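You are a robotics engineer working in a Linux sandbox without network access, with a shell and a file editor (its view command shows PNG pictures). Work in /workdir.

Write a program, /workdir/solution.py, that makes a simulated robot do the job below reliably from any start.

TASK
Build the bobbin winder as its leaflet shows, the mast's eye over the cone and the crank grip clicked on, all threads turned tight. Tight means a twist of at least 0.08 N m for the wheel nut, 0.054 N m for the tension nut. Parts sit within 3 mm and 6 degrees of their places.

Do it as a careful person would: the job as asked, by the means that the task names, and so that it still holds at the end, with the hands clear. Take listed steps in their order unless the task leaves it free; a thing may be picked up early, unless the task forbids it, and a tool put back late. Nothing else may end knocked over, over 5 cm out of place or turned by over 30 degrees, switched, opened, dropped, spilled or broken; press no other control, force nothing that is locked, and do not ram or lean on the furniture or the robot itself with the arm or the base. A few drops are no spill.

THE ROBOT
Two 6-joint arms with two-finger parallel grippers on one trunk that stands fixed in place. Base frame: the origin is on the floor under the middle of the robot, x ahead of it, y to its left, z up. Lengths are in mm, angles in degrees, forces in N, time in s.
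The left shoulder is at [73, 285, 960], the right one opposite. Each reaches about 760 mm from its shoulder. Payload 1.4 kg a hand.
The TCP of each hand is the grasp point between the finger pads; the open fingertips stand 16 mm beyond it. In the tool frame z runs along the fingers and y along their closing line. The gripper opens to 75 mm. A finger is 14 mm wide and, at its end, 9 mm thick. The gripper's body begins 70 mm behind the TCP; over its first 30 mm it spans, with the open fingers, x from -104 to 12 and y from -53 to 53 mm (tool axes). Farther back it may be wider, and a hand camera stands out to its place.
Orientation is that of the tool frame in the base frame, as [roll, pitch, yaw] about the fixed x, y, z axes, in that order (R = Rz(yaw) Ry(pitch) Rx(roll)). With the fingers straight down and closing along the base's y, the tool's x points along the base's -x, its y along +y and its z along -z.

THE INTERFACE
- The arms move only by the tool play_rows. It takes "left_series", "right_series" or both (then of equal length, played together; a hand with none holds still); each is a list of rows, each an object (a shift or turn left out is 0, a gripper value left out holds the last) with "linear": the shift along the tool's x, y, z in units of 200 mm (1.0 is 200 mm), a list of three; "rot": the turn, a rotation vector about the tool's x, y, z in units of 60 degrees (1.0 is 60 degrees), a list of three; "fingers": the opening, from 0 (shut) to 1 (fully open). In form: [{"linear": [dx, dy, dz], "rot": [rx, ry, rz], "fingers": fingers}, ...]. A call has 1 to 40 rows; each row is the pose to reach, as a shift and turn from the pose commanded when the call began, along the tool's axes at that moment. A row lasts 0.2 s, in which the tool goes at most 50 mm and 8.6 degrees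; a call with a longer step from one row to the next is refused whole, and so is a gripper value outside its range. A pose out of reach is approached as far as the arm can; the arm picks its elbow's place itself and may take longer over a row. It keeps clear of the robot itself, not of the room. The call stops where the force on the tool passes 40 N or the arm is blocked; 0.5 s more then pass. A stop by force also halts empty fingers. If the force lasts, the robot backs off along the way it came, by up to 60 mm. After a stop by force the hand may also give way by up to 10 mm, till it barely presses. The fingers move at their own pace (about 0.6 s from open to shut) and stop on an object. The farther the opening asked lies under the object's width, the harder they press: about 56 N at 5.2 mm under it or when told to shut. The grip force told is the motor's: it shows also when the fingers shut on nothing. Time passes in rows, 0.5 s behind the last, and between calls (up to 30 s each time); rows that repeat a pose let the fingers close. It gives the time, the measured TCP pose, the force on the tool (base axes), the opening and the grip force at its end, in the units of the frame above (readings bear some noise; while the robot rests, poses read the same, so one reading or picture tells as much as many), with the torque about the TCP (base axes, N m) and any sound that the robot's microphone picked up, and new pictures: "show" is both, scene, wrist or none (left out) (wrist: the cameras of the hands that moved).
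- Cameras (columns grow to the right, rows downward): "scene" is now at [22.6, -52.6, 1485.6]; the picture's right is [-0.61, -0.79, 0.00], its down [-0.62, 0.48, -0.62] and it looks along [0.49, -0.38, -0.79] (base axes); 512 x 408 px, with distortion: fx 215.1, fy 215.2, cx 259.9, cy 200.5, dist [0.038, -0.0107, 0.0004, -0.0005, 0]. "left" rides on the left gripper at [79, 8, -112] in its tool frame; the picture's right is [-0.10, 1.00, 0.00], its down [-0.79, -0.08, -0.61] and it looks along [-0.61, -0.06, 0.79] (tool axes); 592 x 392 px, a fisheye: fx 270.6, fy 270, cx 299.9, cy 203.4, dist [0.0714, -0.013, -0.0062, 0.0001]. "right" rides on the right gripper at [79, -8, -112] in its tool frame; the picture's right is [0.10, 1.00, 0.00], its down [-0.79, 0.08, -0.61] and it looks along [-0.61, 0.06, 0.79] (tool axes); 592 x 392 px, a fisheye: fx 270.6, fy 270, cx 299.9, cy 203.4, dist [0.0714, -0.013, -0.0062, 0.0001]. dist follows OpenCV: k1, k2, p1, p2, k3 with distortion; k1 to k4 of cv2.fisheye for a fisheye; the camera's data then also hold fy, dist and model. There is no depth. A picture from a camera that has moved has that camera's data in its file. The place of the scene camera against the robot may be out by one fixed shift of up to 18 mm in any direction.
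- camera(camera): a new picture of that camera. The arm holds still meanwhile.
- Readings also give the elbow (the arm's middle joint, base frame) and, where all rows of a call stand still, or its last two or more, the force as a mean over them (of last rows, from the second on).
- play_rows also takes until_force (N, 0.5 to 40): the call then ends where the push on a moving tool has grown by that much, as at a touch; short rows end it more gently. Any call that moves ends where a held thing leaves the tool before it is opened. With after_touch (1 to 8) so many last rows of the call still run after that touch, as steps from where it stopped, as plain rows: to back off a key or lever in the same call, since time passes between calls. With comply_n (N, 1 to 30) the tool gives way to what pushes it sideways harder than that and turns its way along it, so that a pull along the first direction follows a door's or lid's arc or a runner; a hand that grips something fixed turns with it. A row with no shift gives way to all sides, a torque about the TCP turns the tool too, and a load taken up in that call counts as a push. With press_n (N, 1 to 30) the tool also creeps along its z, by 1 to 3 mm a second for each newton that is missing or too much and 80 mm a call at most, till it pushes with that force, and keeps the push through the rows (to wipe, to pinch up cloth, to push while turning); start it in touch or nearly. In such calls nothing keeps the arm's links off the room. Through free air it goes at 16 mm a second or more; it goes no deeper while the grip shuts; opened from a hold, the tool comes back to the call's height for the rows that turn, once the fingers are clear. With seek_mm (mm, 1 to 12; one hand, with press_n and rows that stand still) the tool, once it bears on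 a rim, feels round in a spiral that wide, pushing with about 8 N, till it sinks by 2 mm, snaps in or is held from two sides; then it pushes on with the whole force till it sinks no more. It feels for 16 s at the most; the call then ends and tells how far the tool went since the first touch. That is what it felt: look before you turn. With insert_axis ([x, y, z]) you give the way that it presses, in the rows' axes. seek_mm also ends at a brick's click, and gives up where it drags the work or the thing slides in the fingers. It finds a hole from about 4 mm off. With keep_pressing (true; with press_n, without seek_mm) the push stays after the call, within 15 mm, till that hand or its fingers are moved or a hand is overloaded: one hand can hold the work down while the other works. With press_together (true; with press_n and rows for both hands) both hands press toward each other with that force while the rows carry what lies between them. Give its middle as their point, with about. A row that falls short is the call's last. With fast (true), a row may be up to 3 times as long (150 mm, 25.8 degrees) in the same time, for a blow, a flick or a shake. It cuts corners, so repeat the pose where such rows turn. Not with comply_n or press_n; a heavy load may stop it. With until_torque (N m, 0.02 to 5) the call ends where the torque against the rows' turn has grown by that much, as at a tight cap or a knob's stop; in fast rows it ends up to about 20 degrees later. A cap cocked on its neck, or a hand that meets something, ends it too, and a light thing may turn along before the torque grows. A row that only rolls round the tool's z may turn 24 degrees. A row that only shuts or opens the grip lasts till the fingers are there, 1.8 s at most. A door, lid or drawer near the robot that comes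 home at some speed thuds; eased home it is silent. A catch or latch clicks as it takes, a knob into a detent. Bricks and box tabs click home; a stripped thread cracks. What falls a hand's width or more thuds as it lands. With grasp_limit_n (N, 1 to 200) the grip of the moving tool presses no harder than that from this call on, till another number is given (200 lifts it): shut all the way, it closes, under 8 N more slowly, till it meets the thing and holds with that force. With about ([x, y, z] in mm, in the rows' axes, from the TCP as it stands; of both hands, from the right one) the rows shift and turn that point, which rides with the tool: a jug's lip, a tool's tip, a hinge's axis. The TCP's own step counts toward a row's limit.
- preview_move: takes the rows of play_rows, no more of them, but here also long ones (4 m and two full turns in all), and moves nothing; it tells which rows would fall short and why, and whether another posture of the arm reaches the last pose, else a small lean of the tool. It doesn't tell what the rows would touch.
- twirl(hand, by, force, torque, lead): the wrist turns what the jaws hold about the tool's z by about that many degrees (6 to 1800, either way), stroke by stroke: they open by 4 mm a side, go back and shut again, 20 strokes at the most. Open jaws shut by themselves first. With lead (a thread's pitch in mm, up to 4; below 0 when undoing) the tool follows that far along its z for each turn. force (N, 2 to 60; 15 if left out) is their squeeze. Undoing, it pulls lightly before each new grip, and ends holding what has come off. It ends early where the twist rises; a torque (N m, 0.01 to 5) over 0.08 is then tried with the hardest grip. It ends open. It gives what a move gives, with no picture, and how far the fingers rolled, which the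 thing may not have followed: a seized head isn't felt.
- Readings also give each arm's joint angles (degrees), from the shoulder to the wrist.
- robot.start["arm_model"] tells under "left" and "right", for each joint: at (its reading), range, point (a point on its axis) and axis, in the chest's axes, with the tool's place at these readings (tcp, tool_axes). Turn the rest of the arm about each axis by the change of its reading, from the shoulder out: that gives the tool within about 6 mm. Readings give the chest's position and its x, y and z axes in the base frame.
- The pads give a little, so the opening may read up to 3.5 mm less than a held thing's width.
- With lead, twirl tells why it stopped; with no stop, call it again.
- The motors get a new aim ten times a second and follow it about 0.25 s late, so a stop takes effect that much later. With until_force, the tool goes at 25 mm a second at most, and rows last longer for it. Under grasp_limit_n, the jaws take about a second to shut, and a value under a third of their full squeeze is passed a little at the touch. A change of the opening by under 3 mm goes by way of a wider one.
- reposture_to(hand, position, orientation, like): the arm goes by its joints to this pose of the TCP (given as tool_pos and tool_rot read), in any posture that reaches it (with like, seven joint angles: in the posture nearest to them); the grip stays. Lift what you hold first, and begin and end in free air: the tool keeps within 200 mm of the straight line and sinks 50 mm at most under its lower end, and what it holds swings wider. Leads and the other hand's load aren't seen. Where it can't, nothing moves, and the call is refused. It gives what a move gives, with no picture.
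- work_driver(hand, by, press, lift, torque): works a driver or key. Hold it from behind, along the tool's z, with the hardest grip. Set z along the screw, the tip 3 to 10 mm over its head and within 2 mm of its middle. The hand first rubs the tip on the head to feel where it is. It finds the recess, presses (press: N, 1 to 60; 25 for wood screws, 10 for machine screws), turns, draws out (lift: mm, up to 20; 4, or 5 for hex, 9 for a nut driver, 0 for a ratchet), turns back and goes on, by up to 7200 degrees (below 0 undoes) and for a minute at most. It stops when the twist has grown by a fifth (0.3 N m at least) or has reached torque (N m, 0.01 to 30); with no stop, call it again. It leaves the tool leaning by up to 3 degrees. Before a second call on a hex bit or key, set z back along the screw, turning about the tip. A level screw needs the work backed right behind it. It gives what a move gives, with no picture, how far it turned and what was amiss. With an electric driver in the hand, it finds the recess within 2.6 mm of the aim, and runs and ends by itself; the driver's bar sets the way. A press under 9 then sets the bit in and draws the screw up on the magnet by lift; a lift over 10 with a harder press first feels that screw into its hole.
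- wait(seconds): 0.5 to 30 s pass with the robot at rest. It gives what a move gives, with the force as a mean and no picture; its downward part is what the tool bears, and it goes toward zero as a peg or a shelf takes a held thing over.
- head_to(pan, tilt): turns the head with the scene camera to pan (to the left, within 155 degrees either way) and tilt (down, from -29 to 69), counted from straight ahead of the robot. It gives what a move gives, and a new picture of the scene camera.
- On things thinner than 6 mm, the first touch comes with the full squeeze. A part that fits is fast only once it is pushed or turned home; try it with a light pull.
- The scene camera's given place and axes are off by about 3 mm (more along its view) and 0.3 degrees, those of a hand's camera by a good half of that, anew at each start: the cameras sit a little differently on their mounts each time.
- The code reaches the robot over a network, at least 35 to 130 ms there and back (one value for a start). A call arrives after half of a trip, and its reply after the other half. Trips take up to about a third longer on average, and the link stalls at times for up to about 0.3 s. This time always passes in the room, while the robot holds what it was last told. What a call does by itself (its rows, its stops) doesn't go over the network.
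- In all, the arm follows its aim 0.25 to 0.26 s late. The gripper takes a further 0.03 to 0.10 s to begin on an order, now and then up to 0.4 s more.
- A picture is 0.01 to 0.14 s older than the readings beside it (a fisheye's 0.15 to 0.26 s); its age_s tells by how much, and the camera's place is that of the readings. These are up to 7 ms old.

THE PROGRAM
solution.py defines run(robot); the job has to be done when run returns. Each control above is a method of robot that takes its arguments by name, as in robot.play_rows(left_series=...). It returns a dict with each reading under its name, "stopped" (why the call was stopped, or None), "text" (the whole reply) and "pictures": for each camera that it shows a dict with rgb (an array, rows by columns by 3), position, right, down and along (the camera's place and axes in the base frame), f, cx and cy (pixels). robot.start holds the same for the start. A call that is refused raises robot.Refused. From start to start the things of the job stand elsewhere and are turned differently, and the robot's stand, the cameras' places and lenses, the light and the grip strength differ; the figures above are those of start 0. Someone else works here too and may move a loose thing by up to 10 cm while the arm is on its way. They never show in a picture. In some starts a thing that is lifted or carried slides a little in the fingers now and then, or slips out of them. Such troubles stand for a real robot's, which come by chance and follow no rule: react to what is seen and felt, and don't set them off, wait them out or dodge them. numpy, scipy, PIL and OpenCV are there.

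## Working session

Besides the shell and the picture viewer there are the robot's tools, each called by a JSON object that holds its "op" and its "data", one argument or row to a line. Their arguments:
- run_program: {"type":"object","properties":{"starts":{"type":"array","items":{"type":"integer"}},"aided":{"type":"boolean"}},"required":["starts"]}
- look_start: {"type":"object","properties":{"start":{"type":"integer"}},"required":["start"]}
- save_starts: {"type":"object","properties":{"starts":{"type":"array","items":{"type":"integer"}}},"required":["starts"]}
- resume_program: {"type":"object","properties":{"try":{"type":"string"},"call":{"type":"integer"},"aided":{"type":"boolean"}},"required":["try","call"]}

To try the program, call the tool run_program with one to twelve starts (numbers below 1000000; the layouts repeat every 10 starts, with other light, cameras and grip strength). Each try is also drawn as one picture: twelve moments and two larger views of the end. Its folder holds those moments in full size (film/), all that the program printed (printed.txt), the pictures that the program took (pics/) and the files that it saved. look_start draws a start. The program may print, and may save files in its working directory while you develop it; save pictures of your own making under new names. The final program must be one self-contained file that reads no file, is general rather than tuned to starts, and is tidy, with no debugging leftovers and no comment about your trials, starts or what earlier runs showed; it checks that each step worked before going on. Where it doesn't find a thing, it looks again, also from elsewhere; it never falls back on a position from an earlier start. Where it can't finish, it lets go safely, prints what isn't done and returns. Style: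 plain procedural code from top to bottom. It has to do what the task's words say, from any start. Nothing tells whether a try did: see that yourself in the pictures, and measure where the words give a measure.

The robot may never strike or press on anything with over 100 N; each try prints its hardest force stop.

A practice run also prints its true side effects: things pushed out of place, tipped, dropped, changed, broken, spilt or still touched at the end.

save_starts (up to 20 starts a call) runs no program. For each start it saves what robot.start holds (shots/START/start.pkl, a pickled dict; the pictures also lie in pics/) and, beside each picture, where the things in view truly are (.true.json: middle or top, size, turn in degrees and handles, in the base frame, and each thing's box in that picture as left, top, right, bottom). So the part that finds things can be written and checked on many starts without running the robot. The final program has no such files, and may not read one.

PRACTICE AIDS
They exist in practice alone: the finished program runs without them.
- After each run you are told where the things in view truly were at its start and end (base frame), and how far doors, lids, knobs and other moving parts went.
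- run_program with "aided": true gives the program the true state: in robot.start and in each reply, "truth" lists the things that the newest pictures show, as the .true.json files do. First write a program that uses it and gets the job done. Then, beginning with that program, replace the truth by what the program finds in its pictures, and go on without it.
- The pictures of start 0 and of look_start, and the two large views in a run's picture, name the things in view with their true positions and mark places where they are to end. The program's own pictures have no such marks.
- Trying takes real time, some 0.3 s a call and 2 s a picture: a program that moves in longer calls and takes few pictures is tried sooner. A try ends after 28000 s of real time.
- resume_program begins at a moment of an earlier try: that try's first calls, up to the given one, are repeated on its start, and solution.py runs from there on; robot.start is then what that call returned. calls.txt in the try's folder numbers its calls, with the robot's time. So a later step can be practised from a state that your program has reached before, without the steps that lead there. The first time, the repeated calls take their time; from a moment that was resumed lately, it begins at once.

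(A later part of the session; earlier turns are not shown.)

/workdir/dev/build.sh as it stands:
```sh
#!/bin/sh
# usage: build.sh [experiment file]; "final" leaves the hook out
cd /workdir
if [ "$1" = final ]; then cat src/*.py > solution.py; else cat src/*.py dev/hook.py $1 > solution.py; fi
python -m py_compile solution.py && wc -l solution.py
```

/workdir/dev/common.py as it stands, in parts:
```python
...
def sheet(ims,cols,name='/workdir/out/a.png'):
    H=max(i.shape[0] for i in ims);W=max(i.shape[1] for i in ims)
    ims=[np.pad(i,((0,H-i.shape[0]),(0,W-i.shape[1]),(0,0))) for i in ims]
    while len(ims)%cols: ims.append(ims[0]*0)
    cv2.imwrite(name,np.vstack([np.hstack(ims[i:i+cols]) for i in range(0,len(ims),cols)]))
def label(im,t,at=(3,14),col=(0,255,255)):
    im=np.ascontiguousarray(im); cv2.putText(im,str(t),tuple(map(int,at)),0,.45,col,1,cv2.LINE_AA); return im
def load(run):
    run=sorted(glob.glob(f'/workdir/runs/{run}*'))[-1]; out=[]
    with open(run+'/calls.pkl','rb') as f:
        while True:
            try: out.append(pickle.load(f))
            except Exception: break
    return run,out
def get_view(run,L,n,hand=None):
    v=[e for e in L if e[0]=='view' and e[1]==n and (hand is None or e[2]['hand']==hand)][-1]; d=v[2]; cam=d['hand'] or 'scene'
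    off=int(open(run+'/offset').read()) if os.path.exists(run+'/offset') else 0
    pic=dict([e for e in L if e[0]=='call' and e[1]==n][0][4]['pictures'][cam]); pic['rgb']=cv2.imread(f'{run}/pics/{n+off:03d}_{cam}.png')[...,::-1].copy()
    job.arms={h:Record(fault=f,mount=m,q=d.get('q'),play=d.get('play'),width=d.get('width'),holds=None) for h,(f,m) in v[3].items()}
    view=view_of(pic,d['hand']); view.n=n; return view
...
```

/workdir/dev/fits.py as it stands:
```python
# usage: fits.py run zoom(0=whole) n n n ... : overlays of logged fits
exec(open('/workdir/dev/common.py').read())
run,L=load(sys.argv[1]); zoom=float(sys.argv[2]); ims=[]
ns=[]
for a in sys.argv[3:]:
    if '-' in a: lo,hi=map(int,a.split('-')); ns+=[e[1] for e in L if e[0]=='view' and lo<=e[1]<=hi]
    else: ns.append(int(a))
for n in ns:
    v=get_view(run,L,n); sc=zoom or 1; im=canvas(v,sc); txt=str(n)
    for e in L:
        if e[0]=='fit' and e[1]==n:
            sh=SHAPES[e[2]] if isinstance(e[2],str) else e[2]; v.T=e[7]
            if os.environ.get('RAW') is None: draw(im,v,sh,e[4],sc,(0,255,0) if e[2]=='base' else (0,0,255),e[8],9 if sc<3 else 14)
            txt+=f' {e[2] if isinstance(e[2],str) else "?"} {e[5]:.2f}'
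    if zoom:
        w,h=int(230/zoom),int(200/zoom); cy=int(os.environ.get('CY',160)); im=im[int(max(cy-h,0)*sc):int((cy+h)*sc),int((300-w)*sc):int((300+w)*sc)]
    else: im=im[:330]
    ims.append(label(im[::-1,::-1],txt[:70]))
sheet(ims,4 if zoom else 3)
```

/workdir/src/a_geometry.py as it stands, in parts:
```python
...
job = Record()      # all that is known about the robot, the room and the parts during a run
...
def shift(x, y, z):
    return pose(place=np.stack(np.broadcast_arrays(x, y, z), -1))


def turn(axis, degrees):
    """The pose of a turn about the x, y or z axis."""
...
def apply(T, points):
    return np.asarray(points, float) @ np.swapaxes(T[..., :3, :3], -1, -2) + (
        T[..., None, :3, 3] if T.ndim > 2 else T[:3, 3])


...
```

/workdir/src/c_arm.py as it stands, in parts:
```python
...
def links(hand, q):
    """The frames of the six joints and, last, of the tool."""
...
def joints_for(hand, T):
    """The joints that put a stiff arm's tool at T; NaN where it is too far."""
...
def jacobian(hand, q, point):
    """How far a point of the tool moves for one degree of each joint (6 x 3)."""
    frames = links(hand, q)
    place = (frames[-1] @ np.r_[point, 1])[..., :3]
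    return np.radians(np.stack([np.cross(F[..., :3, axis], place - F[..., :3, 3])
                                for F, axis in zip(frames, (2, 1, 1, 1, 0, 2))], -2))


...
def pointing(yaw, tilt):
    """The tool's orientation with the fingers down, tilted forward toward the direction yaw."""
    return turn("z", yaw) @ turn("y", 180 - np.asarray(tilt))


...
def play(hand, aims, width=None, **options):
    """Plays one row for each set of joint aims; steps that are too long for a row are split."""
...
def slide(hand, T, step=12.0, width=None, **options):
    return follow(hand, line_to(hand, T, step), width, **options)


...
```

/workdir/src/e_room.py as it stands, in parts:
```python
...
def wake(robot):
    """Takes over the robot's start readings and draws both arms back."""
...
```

```bash
cd /workdir && head -30 runs/009_start23/calls.txt | cut -c1-200; python - <<'E'
exec(open('/workdir/dev/common.py').read())
run,L=load('009')
print([(e[1],list(e[4]['pictures'])) for e in L if e[0]=='call' and e[4]['pictures']][:30])
print(sorted(os.listdir(run+'/pics'))[1::2][:34])
print([e for e in L if e[0]=='call'][8][4]['text'])
E
```

```text
1 0.8 s reposture_to
2 1.5 s reposture_to
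3 5.1 s play_rows
4 6.7 s play_rows
5 7.8 s head_to
6 14.3 s play_rows
7 14.4 s camera
8 18.6 s play_rows
9 18.7 s camera
10 21.9 s play_rows
11 22.0 s camera
12 26.6 s play_rows
13 26.7 s camera
14 31.1 s play_rows
15 31.2 s camera
16 34.2 s play_rows
17 34.3 s camera
18 38.9 s play_rows
19 43.9 s play_rows
20 43.9 s camera
21 47.2 s play_rows
22 47.2 s camera
23 49.3 s play_rows
24 49.4 s camera
25 52.0 s play_rows
26 52.1 s camera
27 54.8 s play_rows
28 54.9 s camera
29 58.9 s play_rows
30 59.0 s camera
[(0, ['scene', 'right', 'left']), (5, ['scene']), (7, ['right']), (9, ['right']), (11, ['right']), (13, ['right']), (15, ['right']), (17, ['right']), (20, ['left']), (22, ['left']), (24, ['left']), (26, ['left']), (28, ['left']), (30, ['left']), (33, ['right']), (39, ['right']), (43, ['right']), (49, ['right']), (53, ['right']), (57, ['right']), (60, ['right']), (64, ['right']), (67, ['right']), (69, ['right']), (75, ['right']), (83, ['right']), (88, ['right']), (95, ['right']), (101, ['right']), (105, ['right'])]
['000_left.png', '000_right.png', '000_scene.png', '006_scene.png', '009_right.png', '011_right.png', '014_right.png', '016_right.png', '019_right.png', '021_right.png', '025_left.png', '028_left.png', '031_left.png', '033_left.png', '036_left.png', '038_left.png', '042_right.png', '050_right.png', '055_right.png', '062_right.png', '067_right.png', '072_right.png', '075_right.png', '080_right.png', '083_right.png', '086_right.png', '093_right.png', '103_right.png', '109_right.png', '117_right.png', '124_right.png', '129_right.png', '132_right.png', '135_right.png']
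clock: 18.6
left_tool_pos: [188.5, 301.2, 1012.0]
left_tool_rot: [179.6, -1.6, 180.0]
left_wrist_force: [-0.5, 0.5, 0.0]
left_mean force: [0.24, -0.35, 0.29]
left_moment: [-0.02, -0.01, 0.01]
left_grip_width: 75.1
left_finger_force: 0.0
left_joint angles: [0.0, -19.8, 0.0, 113.9, 87.5, 90.4, 0.0]
left_elbow: [-6.4, 298.8, 1209.8]
right_tool_pos: [469.7, -165.1, 831.2]
right_tool_rot: [179.2, 39.4, 130.1]
right_wrist_force: [0.0, -0.4, -0.4]
right_mean force: [0.15, 0.08, 0.0]
right_moment: [0.0, 0.03, 0.04]
right_grip_width: 74.6
right_finger_force: 0.0
right_joint angles: [27.4, 34.7, 0.0, 96.7, 37.5, 128.0, 73.2]
right_elbow: [210.2, -220.6, 1178.5]
right joints allow a turn about the tool's z of: [40.0, -200.0]
chest position: [-0.1, 0.1, 960.0]
chest axes: [[1.0, 0.0, 0.0], [0.0, 1.0, 0.0], [0.0, 0.0, 1.0]]
head pan, tilt: [-32.5, 55.1]
```

```bash
cd /workdir && df -h . | tail -1 && python - <<'E'
import re
s=open('dev/common.py').read()
s=s.replace("""    off=int(open(run+'/offset').read()) if os.path.exists(run+'/offset') else 0
""","""    ns=[e[1] for e in L if e[0]=='call' and cam in e[4]['pictures']]; fs=sorted(glob.glob(f'{run}/pics/*_{cam}.png'),key=lambda f:int(os.path.basename(f).split('_')[0]))
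""").replace("cv2.imread(f'{run}/pics/{n+off:03d}_{cam}.png')","cv2.imread(fs[ns.index(n)-len(ns)])")
open('dev/common.py','w').write(s)
E
python dev/fits.py 009 0 7-30 && echo ok
```

```text
/dev/vda        252G  2.0G   80G   3% /
ok
```

View /workdir/out/a.png

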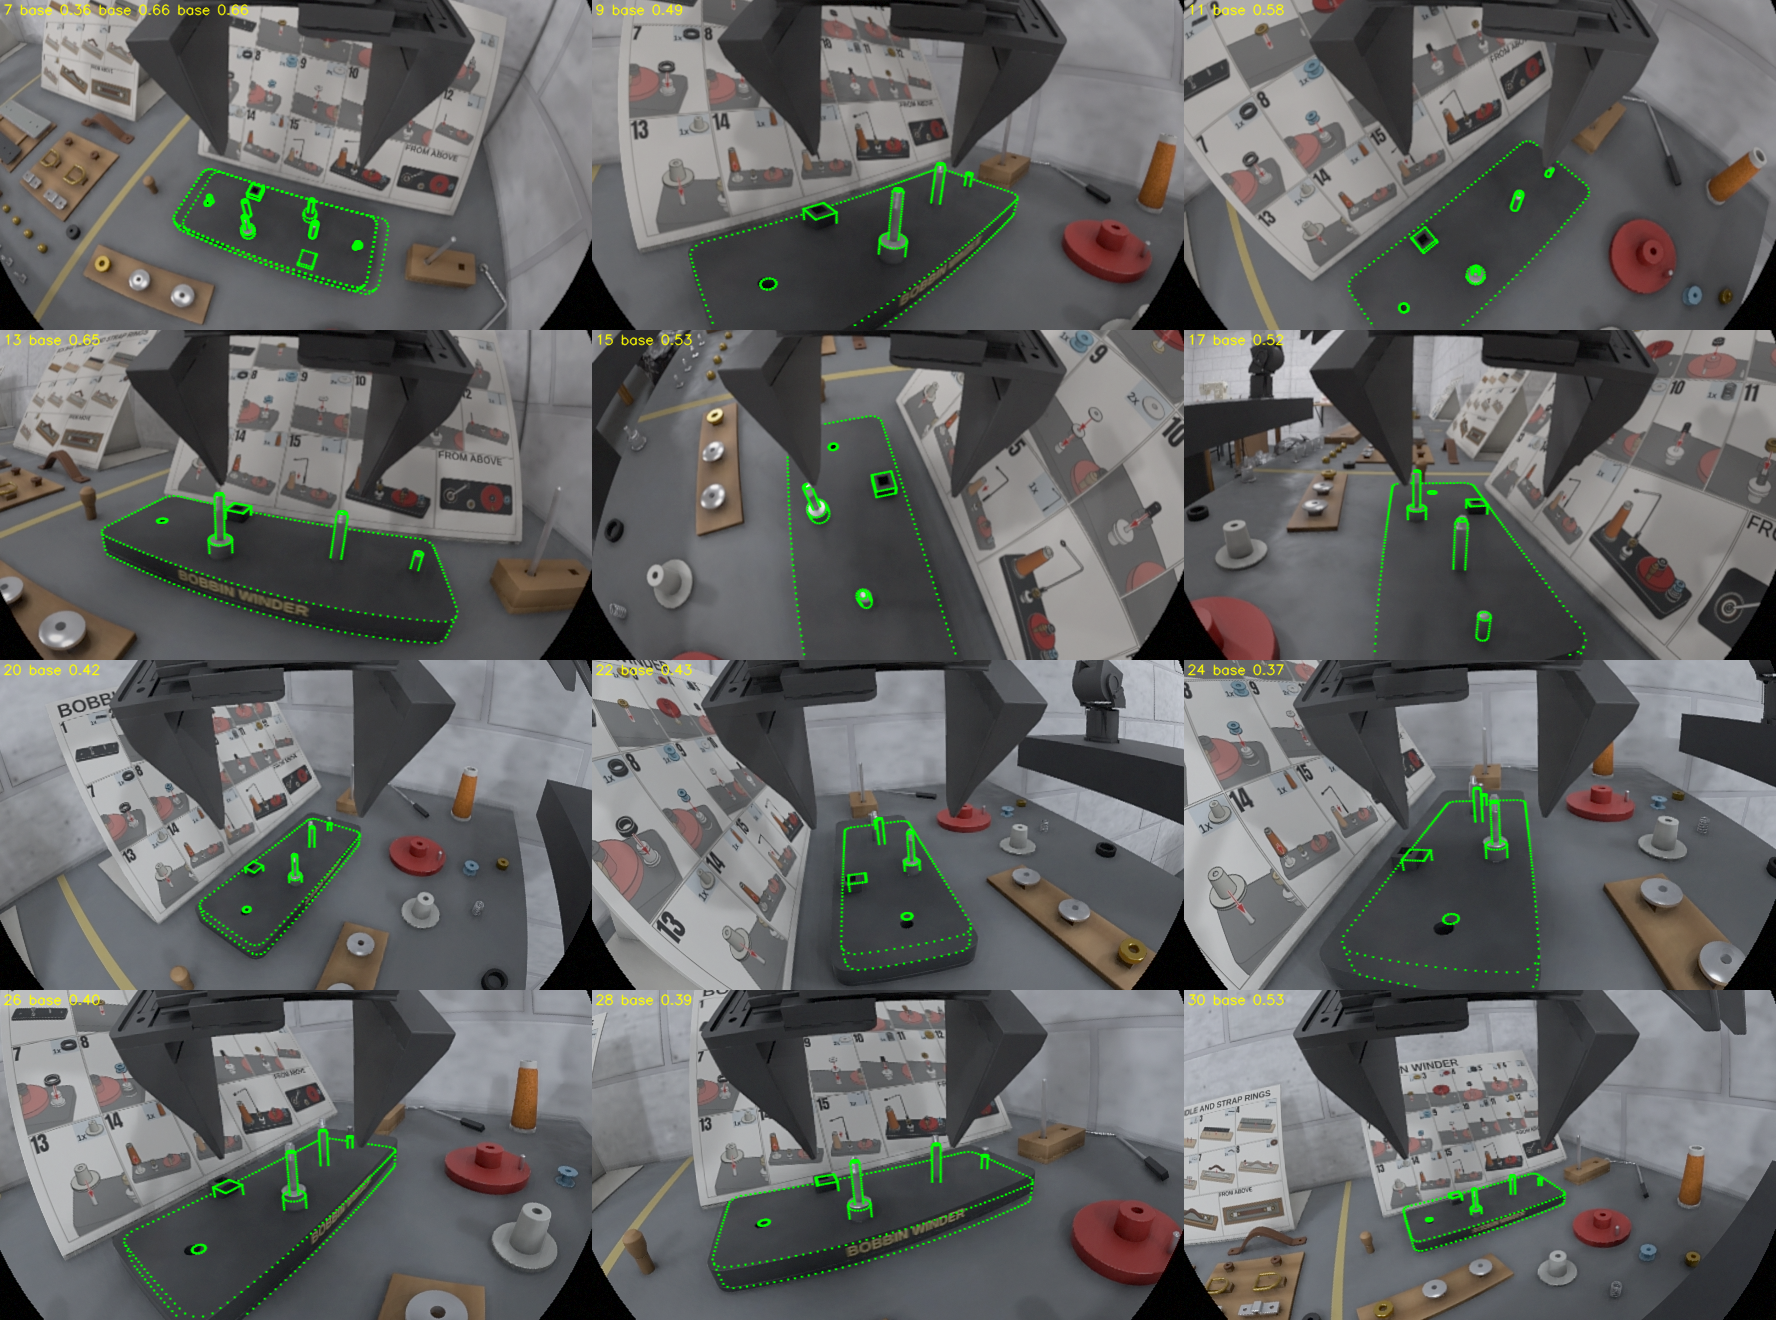

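```bash
cd /workdir && RAW=1 CY=150 python dev/fits.py 009 4 60 64 67 88 101 105 108 117 136 140 188 191 && echo ok
```

```text
Traceback (most recent call last):
  File "/workdir/dev/fits.py", line 9, in <module>
    v=get_view(run,L,n); sc=zoom or 1; im=canvas(v,sc); txt=str(n)
  File "<string>", line 25, in get_view
IndexError: list index out of range
```

```bash
cd /workdir && RAW=1 CY=150 python dev/fits.py 009 4 60-67 88-116 136-140 191 && echo ok
```

```text
ok
```

View /workdir/out/a.png

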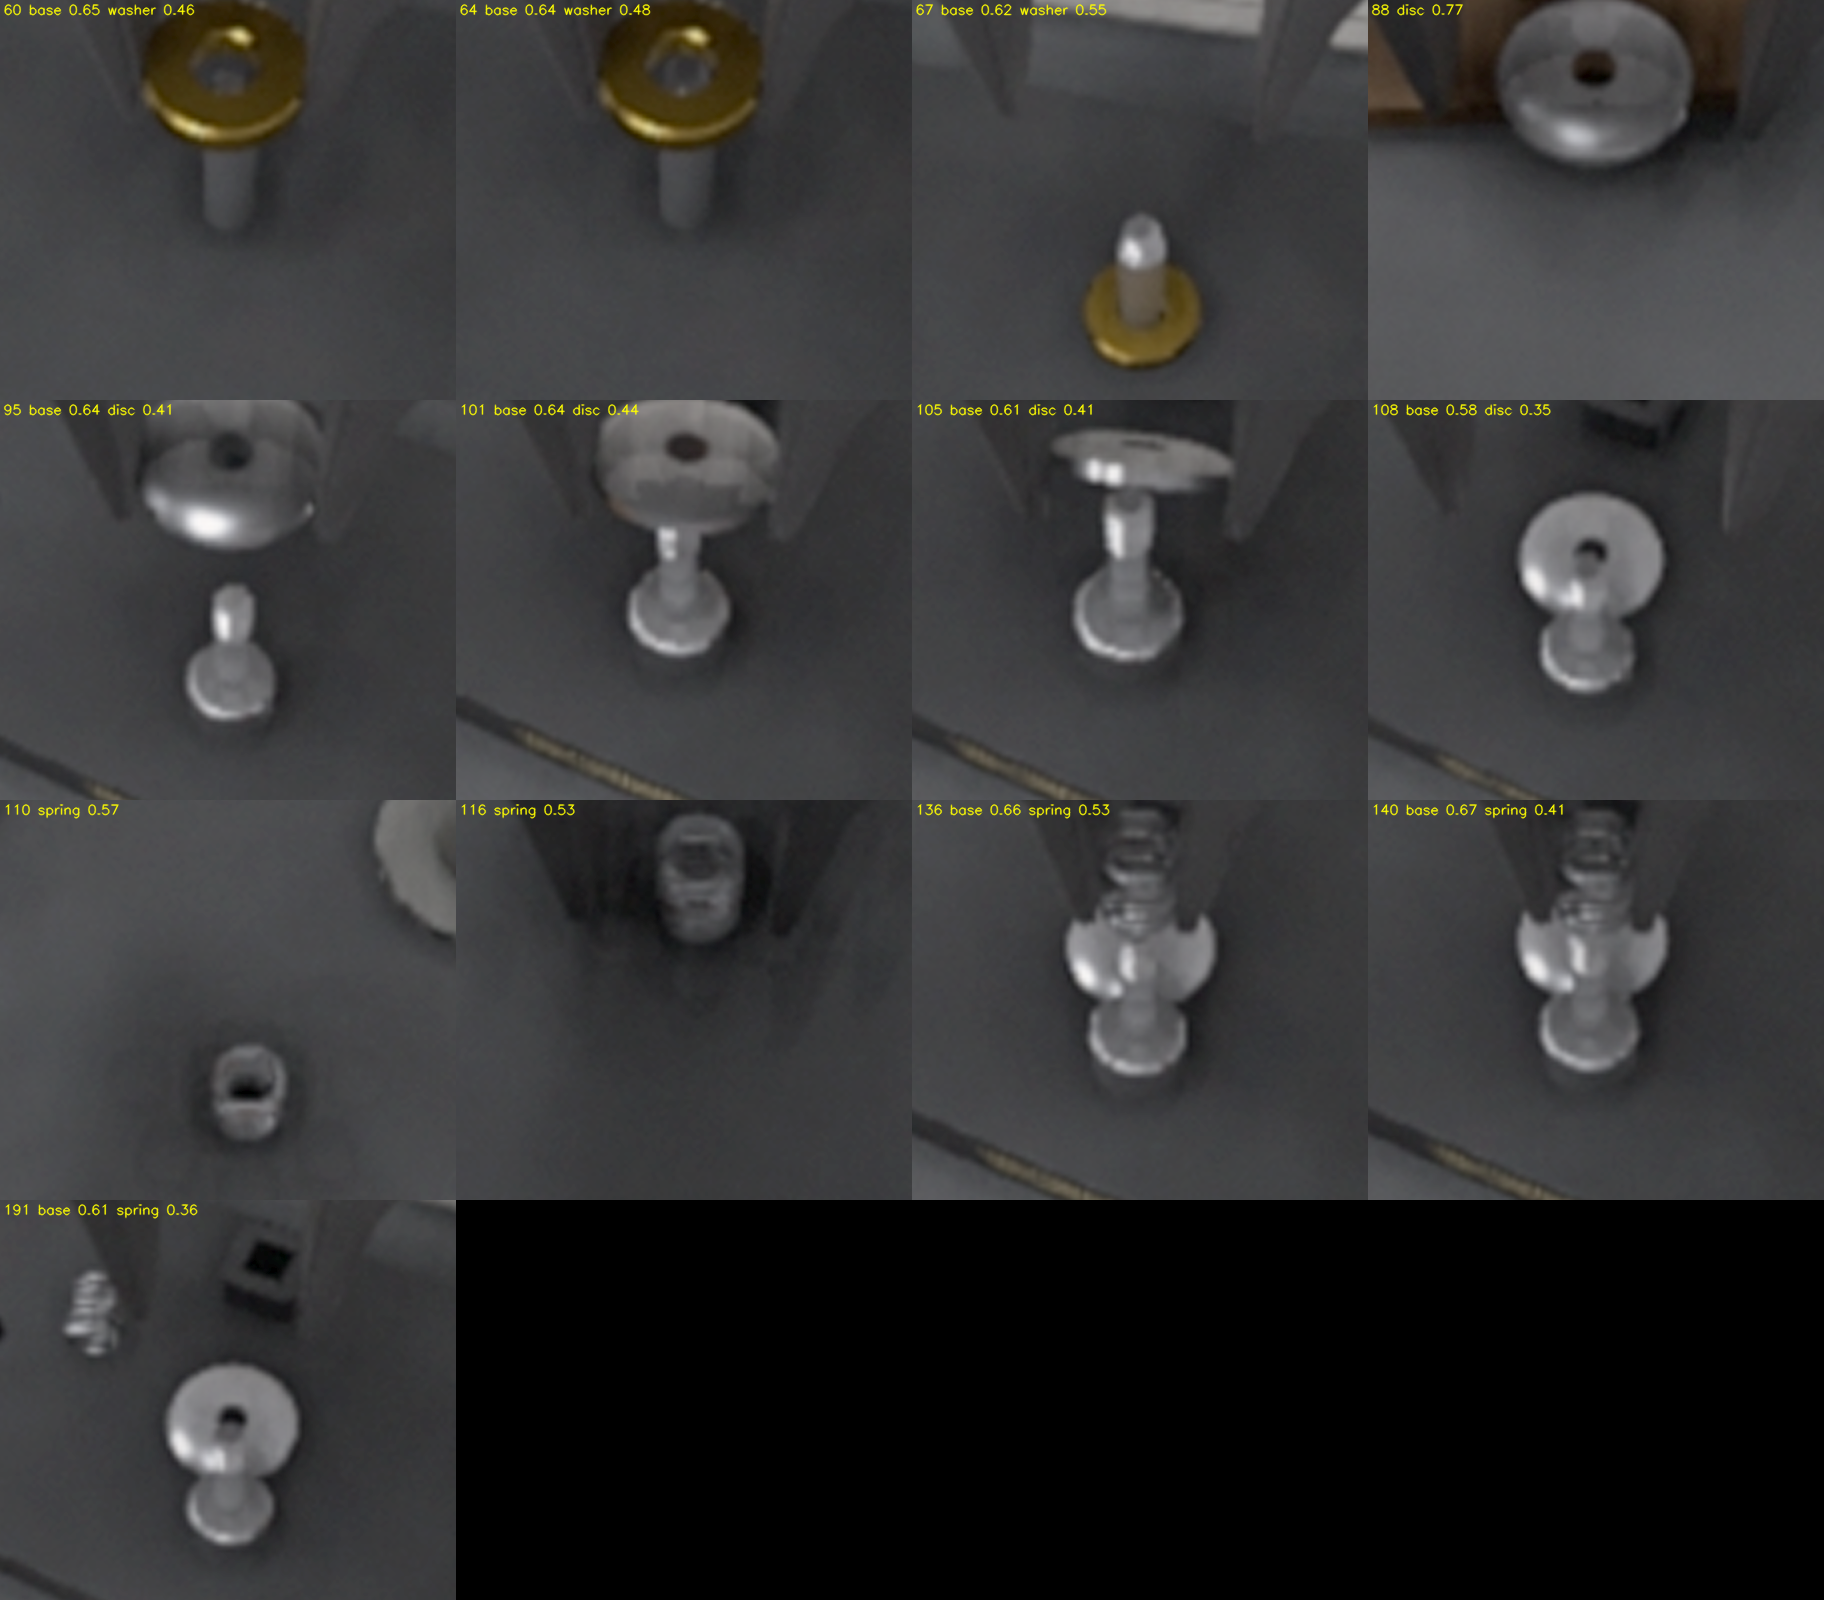

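```bash
cd /workdir && python - <<'E'
exec(open('/workdir/dev/common.py').read())
run,L=load('009')
C={e[1]:e[4] for e in L if e[0]=='call'}
seen={}
for n in C:
    for t in C[n].get('truth',[]): seen.setdefault(t['name'],t)
for k,t in seen.items():
    if 'wind' in k or 'tension' in k or 'cone' in k or 'wheel' in k or 'washer' in k or 'crank' in k or 'tyre' in k or 'bobbin' in k or 'mast' in k: print({a:b for a,b in t.items() if a not in('box','boxes')})
b=seen['winder base']; B=shift(*b['centre'][:2],740)@turn('z',b['yaw'])
for n in (49,53,57,60,64,67,88,95,101,105,108,128,132,136,140,146,150,164,168,184,188):
    for t in C[n].get('truth',[]):
        p=apply(inv(B),t['centre'])
        if t['name'] in('thrust washer','tension disc','tension spring') and abs(p[1])<50 and abs(p[0])<130: print(n,t['name'],p,t.get('tilt'),t.get('foot_top_z'))
E
```

```text
{'name': 'winder base', 'centre': [487.0, -197.0, 772.0], 'size': [260.0, 100.0, 64.0], 'yaw': -90.0, 'tilt': 0, 'foot_top_z': [740.0, 804.0]}
{'name': 'thrust washer', 'centre': [340.0, -14.0, 755.0], 'size': [22.0, 22.0, 5.0], 'yaw': -81.0, 'tilt': 0, 'foot_top_z': [753.0, 758.0]}
{'name': 'drive wheel', 'centre': [343.0, -314.0, 753.0], 'size': [84.0, 84.0, 26.0], 'yaw': -98.0, 'tilt': 0, 'foot_top_z': [740.0, 766.0]}
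{'name': 'winder spindle', 'centre': [208.0, -16.0, 758.0], 'size': [25.0, 25.0, 37.0], 'yaw': 98.0, 'tilt': 0, 'foot_top_z': [740.0, 777.0]}
{'name': 'rubber tyre', 'centre': [215.0, -149.0, 744.0], 'size': [27.0, 27.0, 9.0], 'yaw': 131.0, 'tilt': 0, 'foot_top_z': [740.0, 749.0]}
{'name': 'plastic bobbin', 'centre': [262.0, -315.0, 746.0], 'size': [20.0, 20.0, 12.0], 'yaw': 50.0, 'tilt': 0, 'foot_top_z': [740.0, 752.0]}
{'name': 'tension disc', 'centre': [349.0, -73.0, 755.0], 'size': [26.0, 26.0, 5.0], 'yaw': -81.0, 'tilt': 0, 'foot_top_z': [753.0, 758.0]}
{'name': 'tension spring', 'centre': [247.0, -240.0, 748.0], 'size': [12.0, 11.0, 16.0], 'yaw': 157.0, 'tilt': 0, 'foot_top_z': [740.0, 756.0]}
{'name': 'cone rod', 'centre': [490.0, -403.0, 788.0], 'size': [9.0, 9.0, 85.0], 'yaw': -89.0, 'tilt': 0, 'foot_top_z': [746.0, 831.0]}
{'name': 'cone seat', 'centre': [313.0, -211.0, 754.0], 'size': [46.0, 46.0, 28.0], 'yaw': 174.0, 'tilt': 0, 'foot_top_z': [740.0, 768.0]}
{'name': 'winding cone', 'centre': [288.0, -473.0, 788.0], 'size': [40.0, 38.0, 95.0], 'yaw': 137.0, 'tilt': 0, 'foot_top_z': [740.0, 835.0]}
{'name': 'thread mast', 'centre': [428.0, -465.0, 748.0], 'size': [66.0, 49.0, 158.0], 'yaw': -136.0, 'tilt': 92, 'foot_top_z': [706.0, 789.0]}
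{'name': 'wheel nut', 'centre': [352.0, 73.0, 745.0], 'size': [22.0, 22.0, 11.0], 'yaw': -74.0, 'tilt': 0, 'foot_top_z': [740.0, 751.0]}
{'name': 'crank grip', 'centre': [474.0, -4.0, 757.0], 'size': [17.0, 17.0, 34.0], 'yaw': 34.0, 'tilt': 0, 'foot_top_z': [740.0, 774.0]}
{'name': 'tension nut', 'centre': [213.0, -345.0, 745.0], 'size': [18.0, 18.0, 10.0], 'yaw': 145.0, 'tilt': 0, 'foot_top_z': [740.0, 750.0]}
49 thrust washer [54. -6. 62.] 2 [799.0, 805.0]
53 thrust washer [53. -4. 62.] 1 [799.0, 805.0]
57 thrust washer [52. -3. 64.] 1 [801.0, 807.0]
60 thrust washer [52. -4. 65.] 1 [802.0, 807.0]
64 thrust washer [52. -1. 58.] 3 [795.0, 801.0]
67 thrust washer [52.  0. 23.] 0 [760.0, 765.0]
88 thrust washer [52.  0. 23.] 0 [760.0, 765.0]
95 thrust washer [52.  0. 23.] 0 [760.0, 765.0]
95 tension disc [-29. -19.  93.] 1 [830.0, 836.0]
101 thrust washer [52.  0. 23.] 0 [760.0, 765.0]
101 tension disc [-27. -18.  65.] 16 [799.0, 812.0]
105 thrust washer [52.  0. 23.] 0 [760.0, 765.0]
105 tension disc [-28. -13.  53.] 49 [780.0, 807.0]
108 thrust washer [52.  0. 23.] 0 [760.0, 765.0]
108 tension disc [-33.  -5.  23.] 0 [760.0, 765.0]
128 thrust washer [52.  0. 23.] 0 [760.0, 765.0]
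128 tension disc [-33.  -5.  23.] 0 [760.0, 765.0]
128 tension spring [-26. -23.  74.] 2 [805.0, 822.0]
132 thrust washer [52.  0. 23.] 0 [760.0, 765.0]
132 tension disc [-33.  -5.  23.] 0 [760.0, 765.0]
132 tension spring [-26. -22.  75.] 1 [806.0, 823.0]
136 thrust washer [52.  0. 23.] 0 [760.0, 765.0]
136 tension disc [-33.  -5.  23.] 0 [760.0, 765.0]
136 tension spring [-26. -23.  75.] 1 [807.0, 823.0]
140 thrust washer [52.  0. 23.] 0 [760.0, 765.0]
140 tension disc [-33.  -5.  23.] 0 [760.0, 765.0]
140 tension spring [-25. -22.  72.] 1 [804.0, 821.0]
146 thrust washer [52.  0. 23.] 0 [760.0, 765.0]
146 tension disc [-33.  -5.  23.] 0 [760.0, 765.0]
146 tension spring [-26. -23.  75.] 1 [807.0, 823.0]
150 thrust washer [52.  0. 23.] 0 [760.0, 765.0]
150 tension disc [-33.  -5.  23.] 0 [760.0, 765.0]
150 tension spring [-27. -22.  72.] 0 [804.0, 820.0]
164 thrust washer [52.  0. 23.] 0 [760.0, 765.0]
164 tension disc [-33.  -5.  23.] 0 [760.0, 765.0]
164 tension spring [-26. -22.  75.] 0 [807.0, 823.0]
168 thrust washer [52.  0. 23.] 0 [760.0, 765.0]
168 tension disc [-33.  -5.  23.] 0 [760.0, 765.0]
168 tension spring [-26. -22.  72.] 1 [804.0, 821.0]
184 thrust washer [52.  0. 23.] 0 [760.0, 765.0]
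184 tension disc [-33.  -5.  23.] 0 [760.0, 765.0]
184 tension spring [-25. -22.  75.] 1 [807.0, 823.0]
188 thrust washer [52.  0. 23.] 0 [760.0, 765.0]
188 tension disc [-33.  -5.  23.] 0 [760.0, 765.0]
188 tension spring [-26. -23.  72.] 0 [804.0, 820.0]
```

```bash
cd /workdir && cat > dev/exp2.py <<'E'
def main(robot):
    wake(robot); h='right'; arm=job.arms[h]
    slide(h,shift(430,-250,930)@pointing(5,0),20); slide(h,shift(430,-250,900)@pointing(5,0),6)
    a=joints_for(h,arm.aim); out=[]
    def go(aims,tag):
        r=play(h,aims); out.append((tag,np.array(aims[-1]),arm.q.copy(),arm.force.copy(),np.array(r[h+'_moment']),np.array(r[h+'_tool_pos'])))
    for j in range(5):
        for d in [.12]*9+[-.12]*18+[.12]*18+[-.12]*9:
            a=a+d*np.eye(6)[j]; go([a],j)
    rng=np.random.default_rng(0); a0=a.copy()
    for i in range(14):
        t=a0+rng.uniform(-.5,.5,6); amp=np.array([.3,.9,.9,.5,.5,.5])
        go([t+amp*s*(-1)**(k//2) for k,s in enumerate(np.repeat([1,.85,.7,.55,.4,.28,.15],2))]+[t,t],10)
    for i in range(14):
        t=a0+rng.uniform(-.5,.5,6); pre=t+np.array([1,-2,2,1.5,1.5,1.5])
        go([pre,pre,pre]+list(np.linspace(pre,t,8))+[t],11)
    _pk.dump(out,open('j.pkl','wb'))
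E
dev/build.sh dev/exp2.py
```

```text
1107 solution.py
```

{"op": "run_program", "data": {
  "starts": [23,20]
}}

```text
start 23: the program ran to its end; ended at 314 s after 304 calls; force stops 0; side effects: none; picture: runs/010_start23/film.png
truly, at the start (base frame, mm): winder base middle [487.0, -197.0, 772.0], turned -90.0 degrees; thrust washer middle [340.0, -14.0, 755.0], turned -81.0 degrees; drive wheel middle [343.0, -314.0, 753.0], turned -98.0 degrees; winder spindle middle [208.0, -16.0, 758.0], turned 98.0 degrees; rubber tyre middle [215.0, -149.0, 744.0], turned 131.0 degrees; plastic bobbin middle [262.0, -315.0, 746.0], turned 50.0 degrees; tension disc middle [349.0, -73.0, 755.0], turned -81.0 degrees; tension disc middle [358.0, -133.0, 755.0], turned -81.0 degrees; tension spring middle [247.0, -240.0, 748.0], turned 157.0 degrees; cone rod middle [490.0, -403.0, 788.0], turned -89.0 degrees; cone seat middle [313.0, -211.0, 754.0], turned 174.0 degrees; winding cone middle [288.0, -473.0, 788.0], turned 137.0 degrees; thread mast middle [428.0, -465.0, 748.0], turned -136.0 degrees; wheel nut middle [352.0, 73.0, 745.0], turned -74.0 degrees; crank grip middle [474.0, -4.0, 757.0], turned 34.0 degrees; tension nut middle [213.0, -345.0, 745.0], turned 145.0 degrees
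truly, at the end (base frame, mm): winder base middle [487.0, -197.0, 772.0], turned -90.0 degrees; thrust washer middle [340.0, -14.0, 755.0], turned -81.0 degrees; drive wheel middle [343.0, -314.0, 753.0], turned -98.0 degrees; winder spindle middle [208.0, -16.0, 758.0], turned 98.0 degrees; rubber tyre middle [215.0, -149.0, 744.0], turned 131.0 degrees; plastic bobbin middle [262.0, -315.0, 746.0], turned 50.0 degrees; tension disc middle [349.0, -73.0, 755.0], turned -81.0 degrees; tension disc middle [358.0, -133.0, 755.0], turned -81.0 degrees; tension spring middle [247.0, -240.0, 748.0], turned 157.0 degrees; cone rod middle [490.0, -403.0, 788.0], turned -89.0 degrees; cone seat middle [313.0, -211.0, 754.0], turned 174.0 degrees; winding cone middle [288.0, -473.0, 788.0], turned 137.0 degrees; thread mast middle [428.0, -465.0, 748.0], turned -136.0 degrees; wheel nut middle [352.0, 73.0, 745.0], turned -74.0 degrees; crank grip middle [474.0, -4.0, 757.0], turned 34.0 degrees; tension nut middle [213.0, -345.0, 745.0], turned 145.0 degrees

start 20: the program ran to its end; ended at 334 s after 304 calls; force stops 0; side effects: none; picture: runs/010_start20/film.png
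truly, at the start (base frame, mm): winder base middle [572.0, -241.0, 772.0], turned -82.0 degrees; thrust washer middle [402.0, -104.0, 755.0], turned -80.0 degrees; drive wheel middle [468.0, -608.0, 753.0], turned 116.0 degrees; winder spindle middle [496.0, -476.0, 758.0], turned 66.0 degrees; rubber tyre middle [407.0, -299.0, 744.0], turned -126.0 degrees; plastic bobbin middle [342.0, -234.0, 746.0], turned -16.0 degrees; tension disc middle [412.0, -163.0, 755.0], turned -80.0 degrees; tension disc middle [422.0, -222.0, 755.0], turned -80.0 degrees; tension spring middle [383.0, -387.0, 748.0], turned 47.0 degrees; cone rod middle [589.0, -444.0, 788.0], turned -81.0 degrees; cone seat middle [356.0, -513.0, 754.0], turned 75.0 degrees; winding cone middle [280.0, -401.0, 788.0], turned 39.0 degrees; thread mast middle [524.0, -548.0, 748.0], turned 77.0 degrees; wheel nut middle [424.0, -436.0, 745.0], turned 25.0 degrees; crank grip middle [459.0, -349.0, 757.0], turned 119.0 degrees; tension nut middle [296.0, -256.0, 745.0], turned -93.0 degrees
truly, at the end (base frame, mm): winder base middle [572.0, -241.0, 772.0], turned -82.0 degrees; thrust washer middle [402.0, -104.0, 755.0], turned -80.0 degrees; drive wheel middle [468.0, -608.0, 753.0], turned 116.0 degrees; winder spindle middle [496.0, -476.0, 758.0], turned 66.0 degrees; rubber tyre middle [407.0, -299.0, 744.0], turned -126.0 degrees; plastic bobbin middle [342.0, -234.0, 746.0], turned -16.0 degrees; tension disc middle [412.0, -163.0, 755.0], turned -80.0 degrees; tension disc middle [422.0, -222.0, 755.0], turned -80.0 degrees; tension spring middle [383.0, -387.0, 748.0], turned 47.0 degrees; cone rod middle [589.0, -444.0, 788.0], turned -81.0 degrees; cone seat middle [356.0, -513.0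, 754.0], turned 75.0 degrees; winding cone middle [280.0, -401.0, 788.0], turned 39.0 degrees; thread mast middle [524.0, -548.0, 748.0], turned 77.0 degrees; wheel nut middle [424.0, -436.0, 745.0], turned 25.0 degrees; crank grip middle [459.0, -349.0, 757.0], turned 119.0 degrees; tension nut middle [296.0, -256.0, 745.0], turned -93.0 degrees
```

```bash
cd /workdir && cat > dev/jplot.py <<'E'
exec(open('/workdir/dev/common.py').read())
ims=[]
for run in ('010_start23','010_start20'):
    O=pickle.load(open(f'runs/{run}/j.pkl','rb'))
    for j in range(5):
        R=[o for o in O if o[0]==j]; a=np.array([o[1] for o in R]); q=np.array([o[2] for o in R])
        P=np.array([o[5] for o in R]); J=jacobian('right',q[0],(0,0,0))
        qj=(P-P[0])@J[j]/(J[j]@J[j])+q[0,j]
        im=np.full((330,330,3),255,np.uint8); c=a[:,j].mean()
        f=lambda x,y:(int(165+(x-c)*100),int(165-(y-c)*100))
        cv2.line(im,f(c-1.6,c-1.6),f(c+1.6,c+1.6),(200,200,200))
        for i in range(1,len(R)): cv2.line(im,f(a[i-1,j],qj[i-1]),f(a[i,j],qj[i]),(255,0,0) if a[i,j]>a[i-1,j] else (0,0,255),1,cv2.LINE_AA); cv2.circle(im,f(a[i,j],qj[i]),2,(0,0,0),-1)
        ims.append(label(im,f'{run} j{j+1}',col=(0,0,0)))
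        print(run,j,'others range',np.ptp(q,axis=0))
    for tag in (10,11):
        R=[o for o in O if o[0]==tag]; e=np.array([o[1]-o[2] for o in R]); J=jacobian('right',R[0][2],(0,0,0)); print(tag,'mean',e.mean(0),'sd',e.std(0),'tcp sd',(e@J).std(0))
    A=[];B=[]
    for o in O:
        if o[0]<5:
            fr=links('right',o[2]); ax=np.array([F[:3,a_] for F,a_ in zip(fr,(2,1,1,1,0,2))]); J=np.degrees(jacobian('right',o[2],(0,0,0)))/1000
            A.append(o[1]-o[2]); B.append(J@o[3]+ax@o[4])
    A=np.array(A);B=np.array(B); print('K Nm/deg',[round(np.polyfit(A[:,j],B[:,j],1)[0],2) for j in range(6)],[round(np.corrcoef(A[:,j],B[:,j])[0,1],2) for j in range(6)])
sheet(ims,5)
E
python dev/jplot.py
```

```text
010_start23 0 others range [1.76 0.23 0.55 0.47 0.1  0.24]
010_start23 1 others range [0.35 1.61 1.11 0.9  0.21 0.21]
010_start23 2 others range [0.31 0.4  2.43 0.74 0.33 0.12]
010_start23 3 others range [0.31 0.29 0.95 2.58 0.22 0.13]
010_start23 4 others range [0.24 0.22 0.83 0.69 1.71 0.17]
10 mean [ 0.   -0.09  0.05 -0.14 -0.01 -0.02] sd [0.05 0.12 0.21 0.15 0.05 0.04] tcp sd [0.44 0.33 0.59]
11 mean [-0.09  0.26 -0.1  -0.18 -0.32 -0.31] sd [0.07 0.15 0.22 0.17 0.09 0.11] tcp sd [0.58 0.38 0.19]
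K Nm/deg [np.float64(0.06), np.float64(0.03), np.float64(-0.23), np.float64(-0.11), np.float64(-0.03), np.float64(0.1)] [np.float64(0.04), np.float64(0.03), np.float64(-0.15), np.float64(-0.1), np.float64(-0.06), np.float64(0.17)]
010_start20 0 others range [1.76 0.18 0.86 0.82 0.3  0.29]
010_start20 1 others range [0.26 1.54 1.06 0.75 0.12 0.17]
010_start20 2 others range [0.31 0.45 2.32 0.9  0.25 0.22]
010_start20 3 others range [0.33 0.42 1.07 2.46 0.24 0.16]
010_start20 4 others range [0.3  0.19 0.34 0.52 1.5  0.27]
10 mean [ 0.   -0.03  0.03 -0.1  -0.02  0.01] sd [0.07 0.11 0.22 0.17 0.08 0.08] tcp sd [0.58 0.53 0.76]
11 mean [-0.16  0.26 -0.2  -0.16 -0.28 -0.18] sd [0.09 0.2  0.3  0.17 0.12 0.13] tcp sd [0.81 0.62 0.25]
K Nm/deg [np.float64(-0.29), np.float64(0.03), np.float64(-0.13), np.float64(-0.14), np.float64(-0.07), np.float64(0.06)] [np.float64(-0.16), np.float64(0.03), np.float64(-0.1), np.float64(-0.15), np.float64(-0.1), np.float64(0.15)]
```

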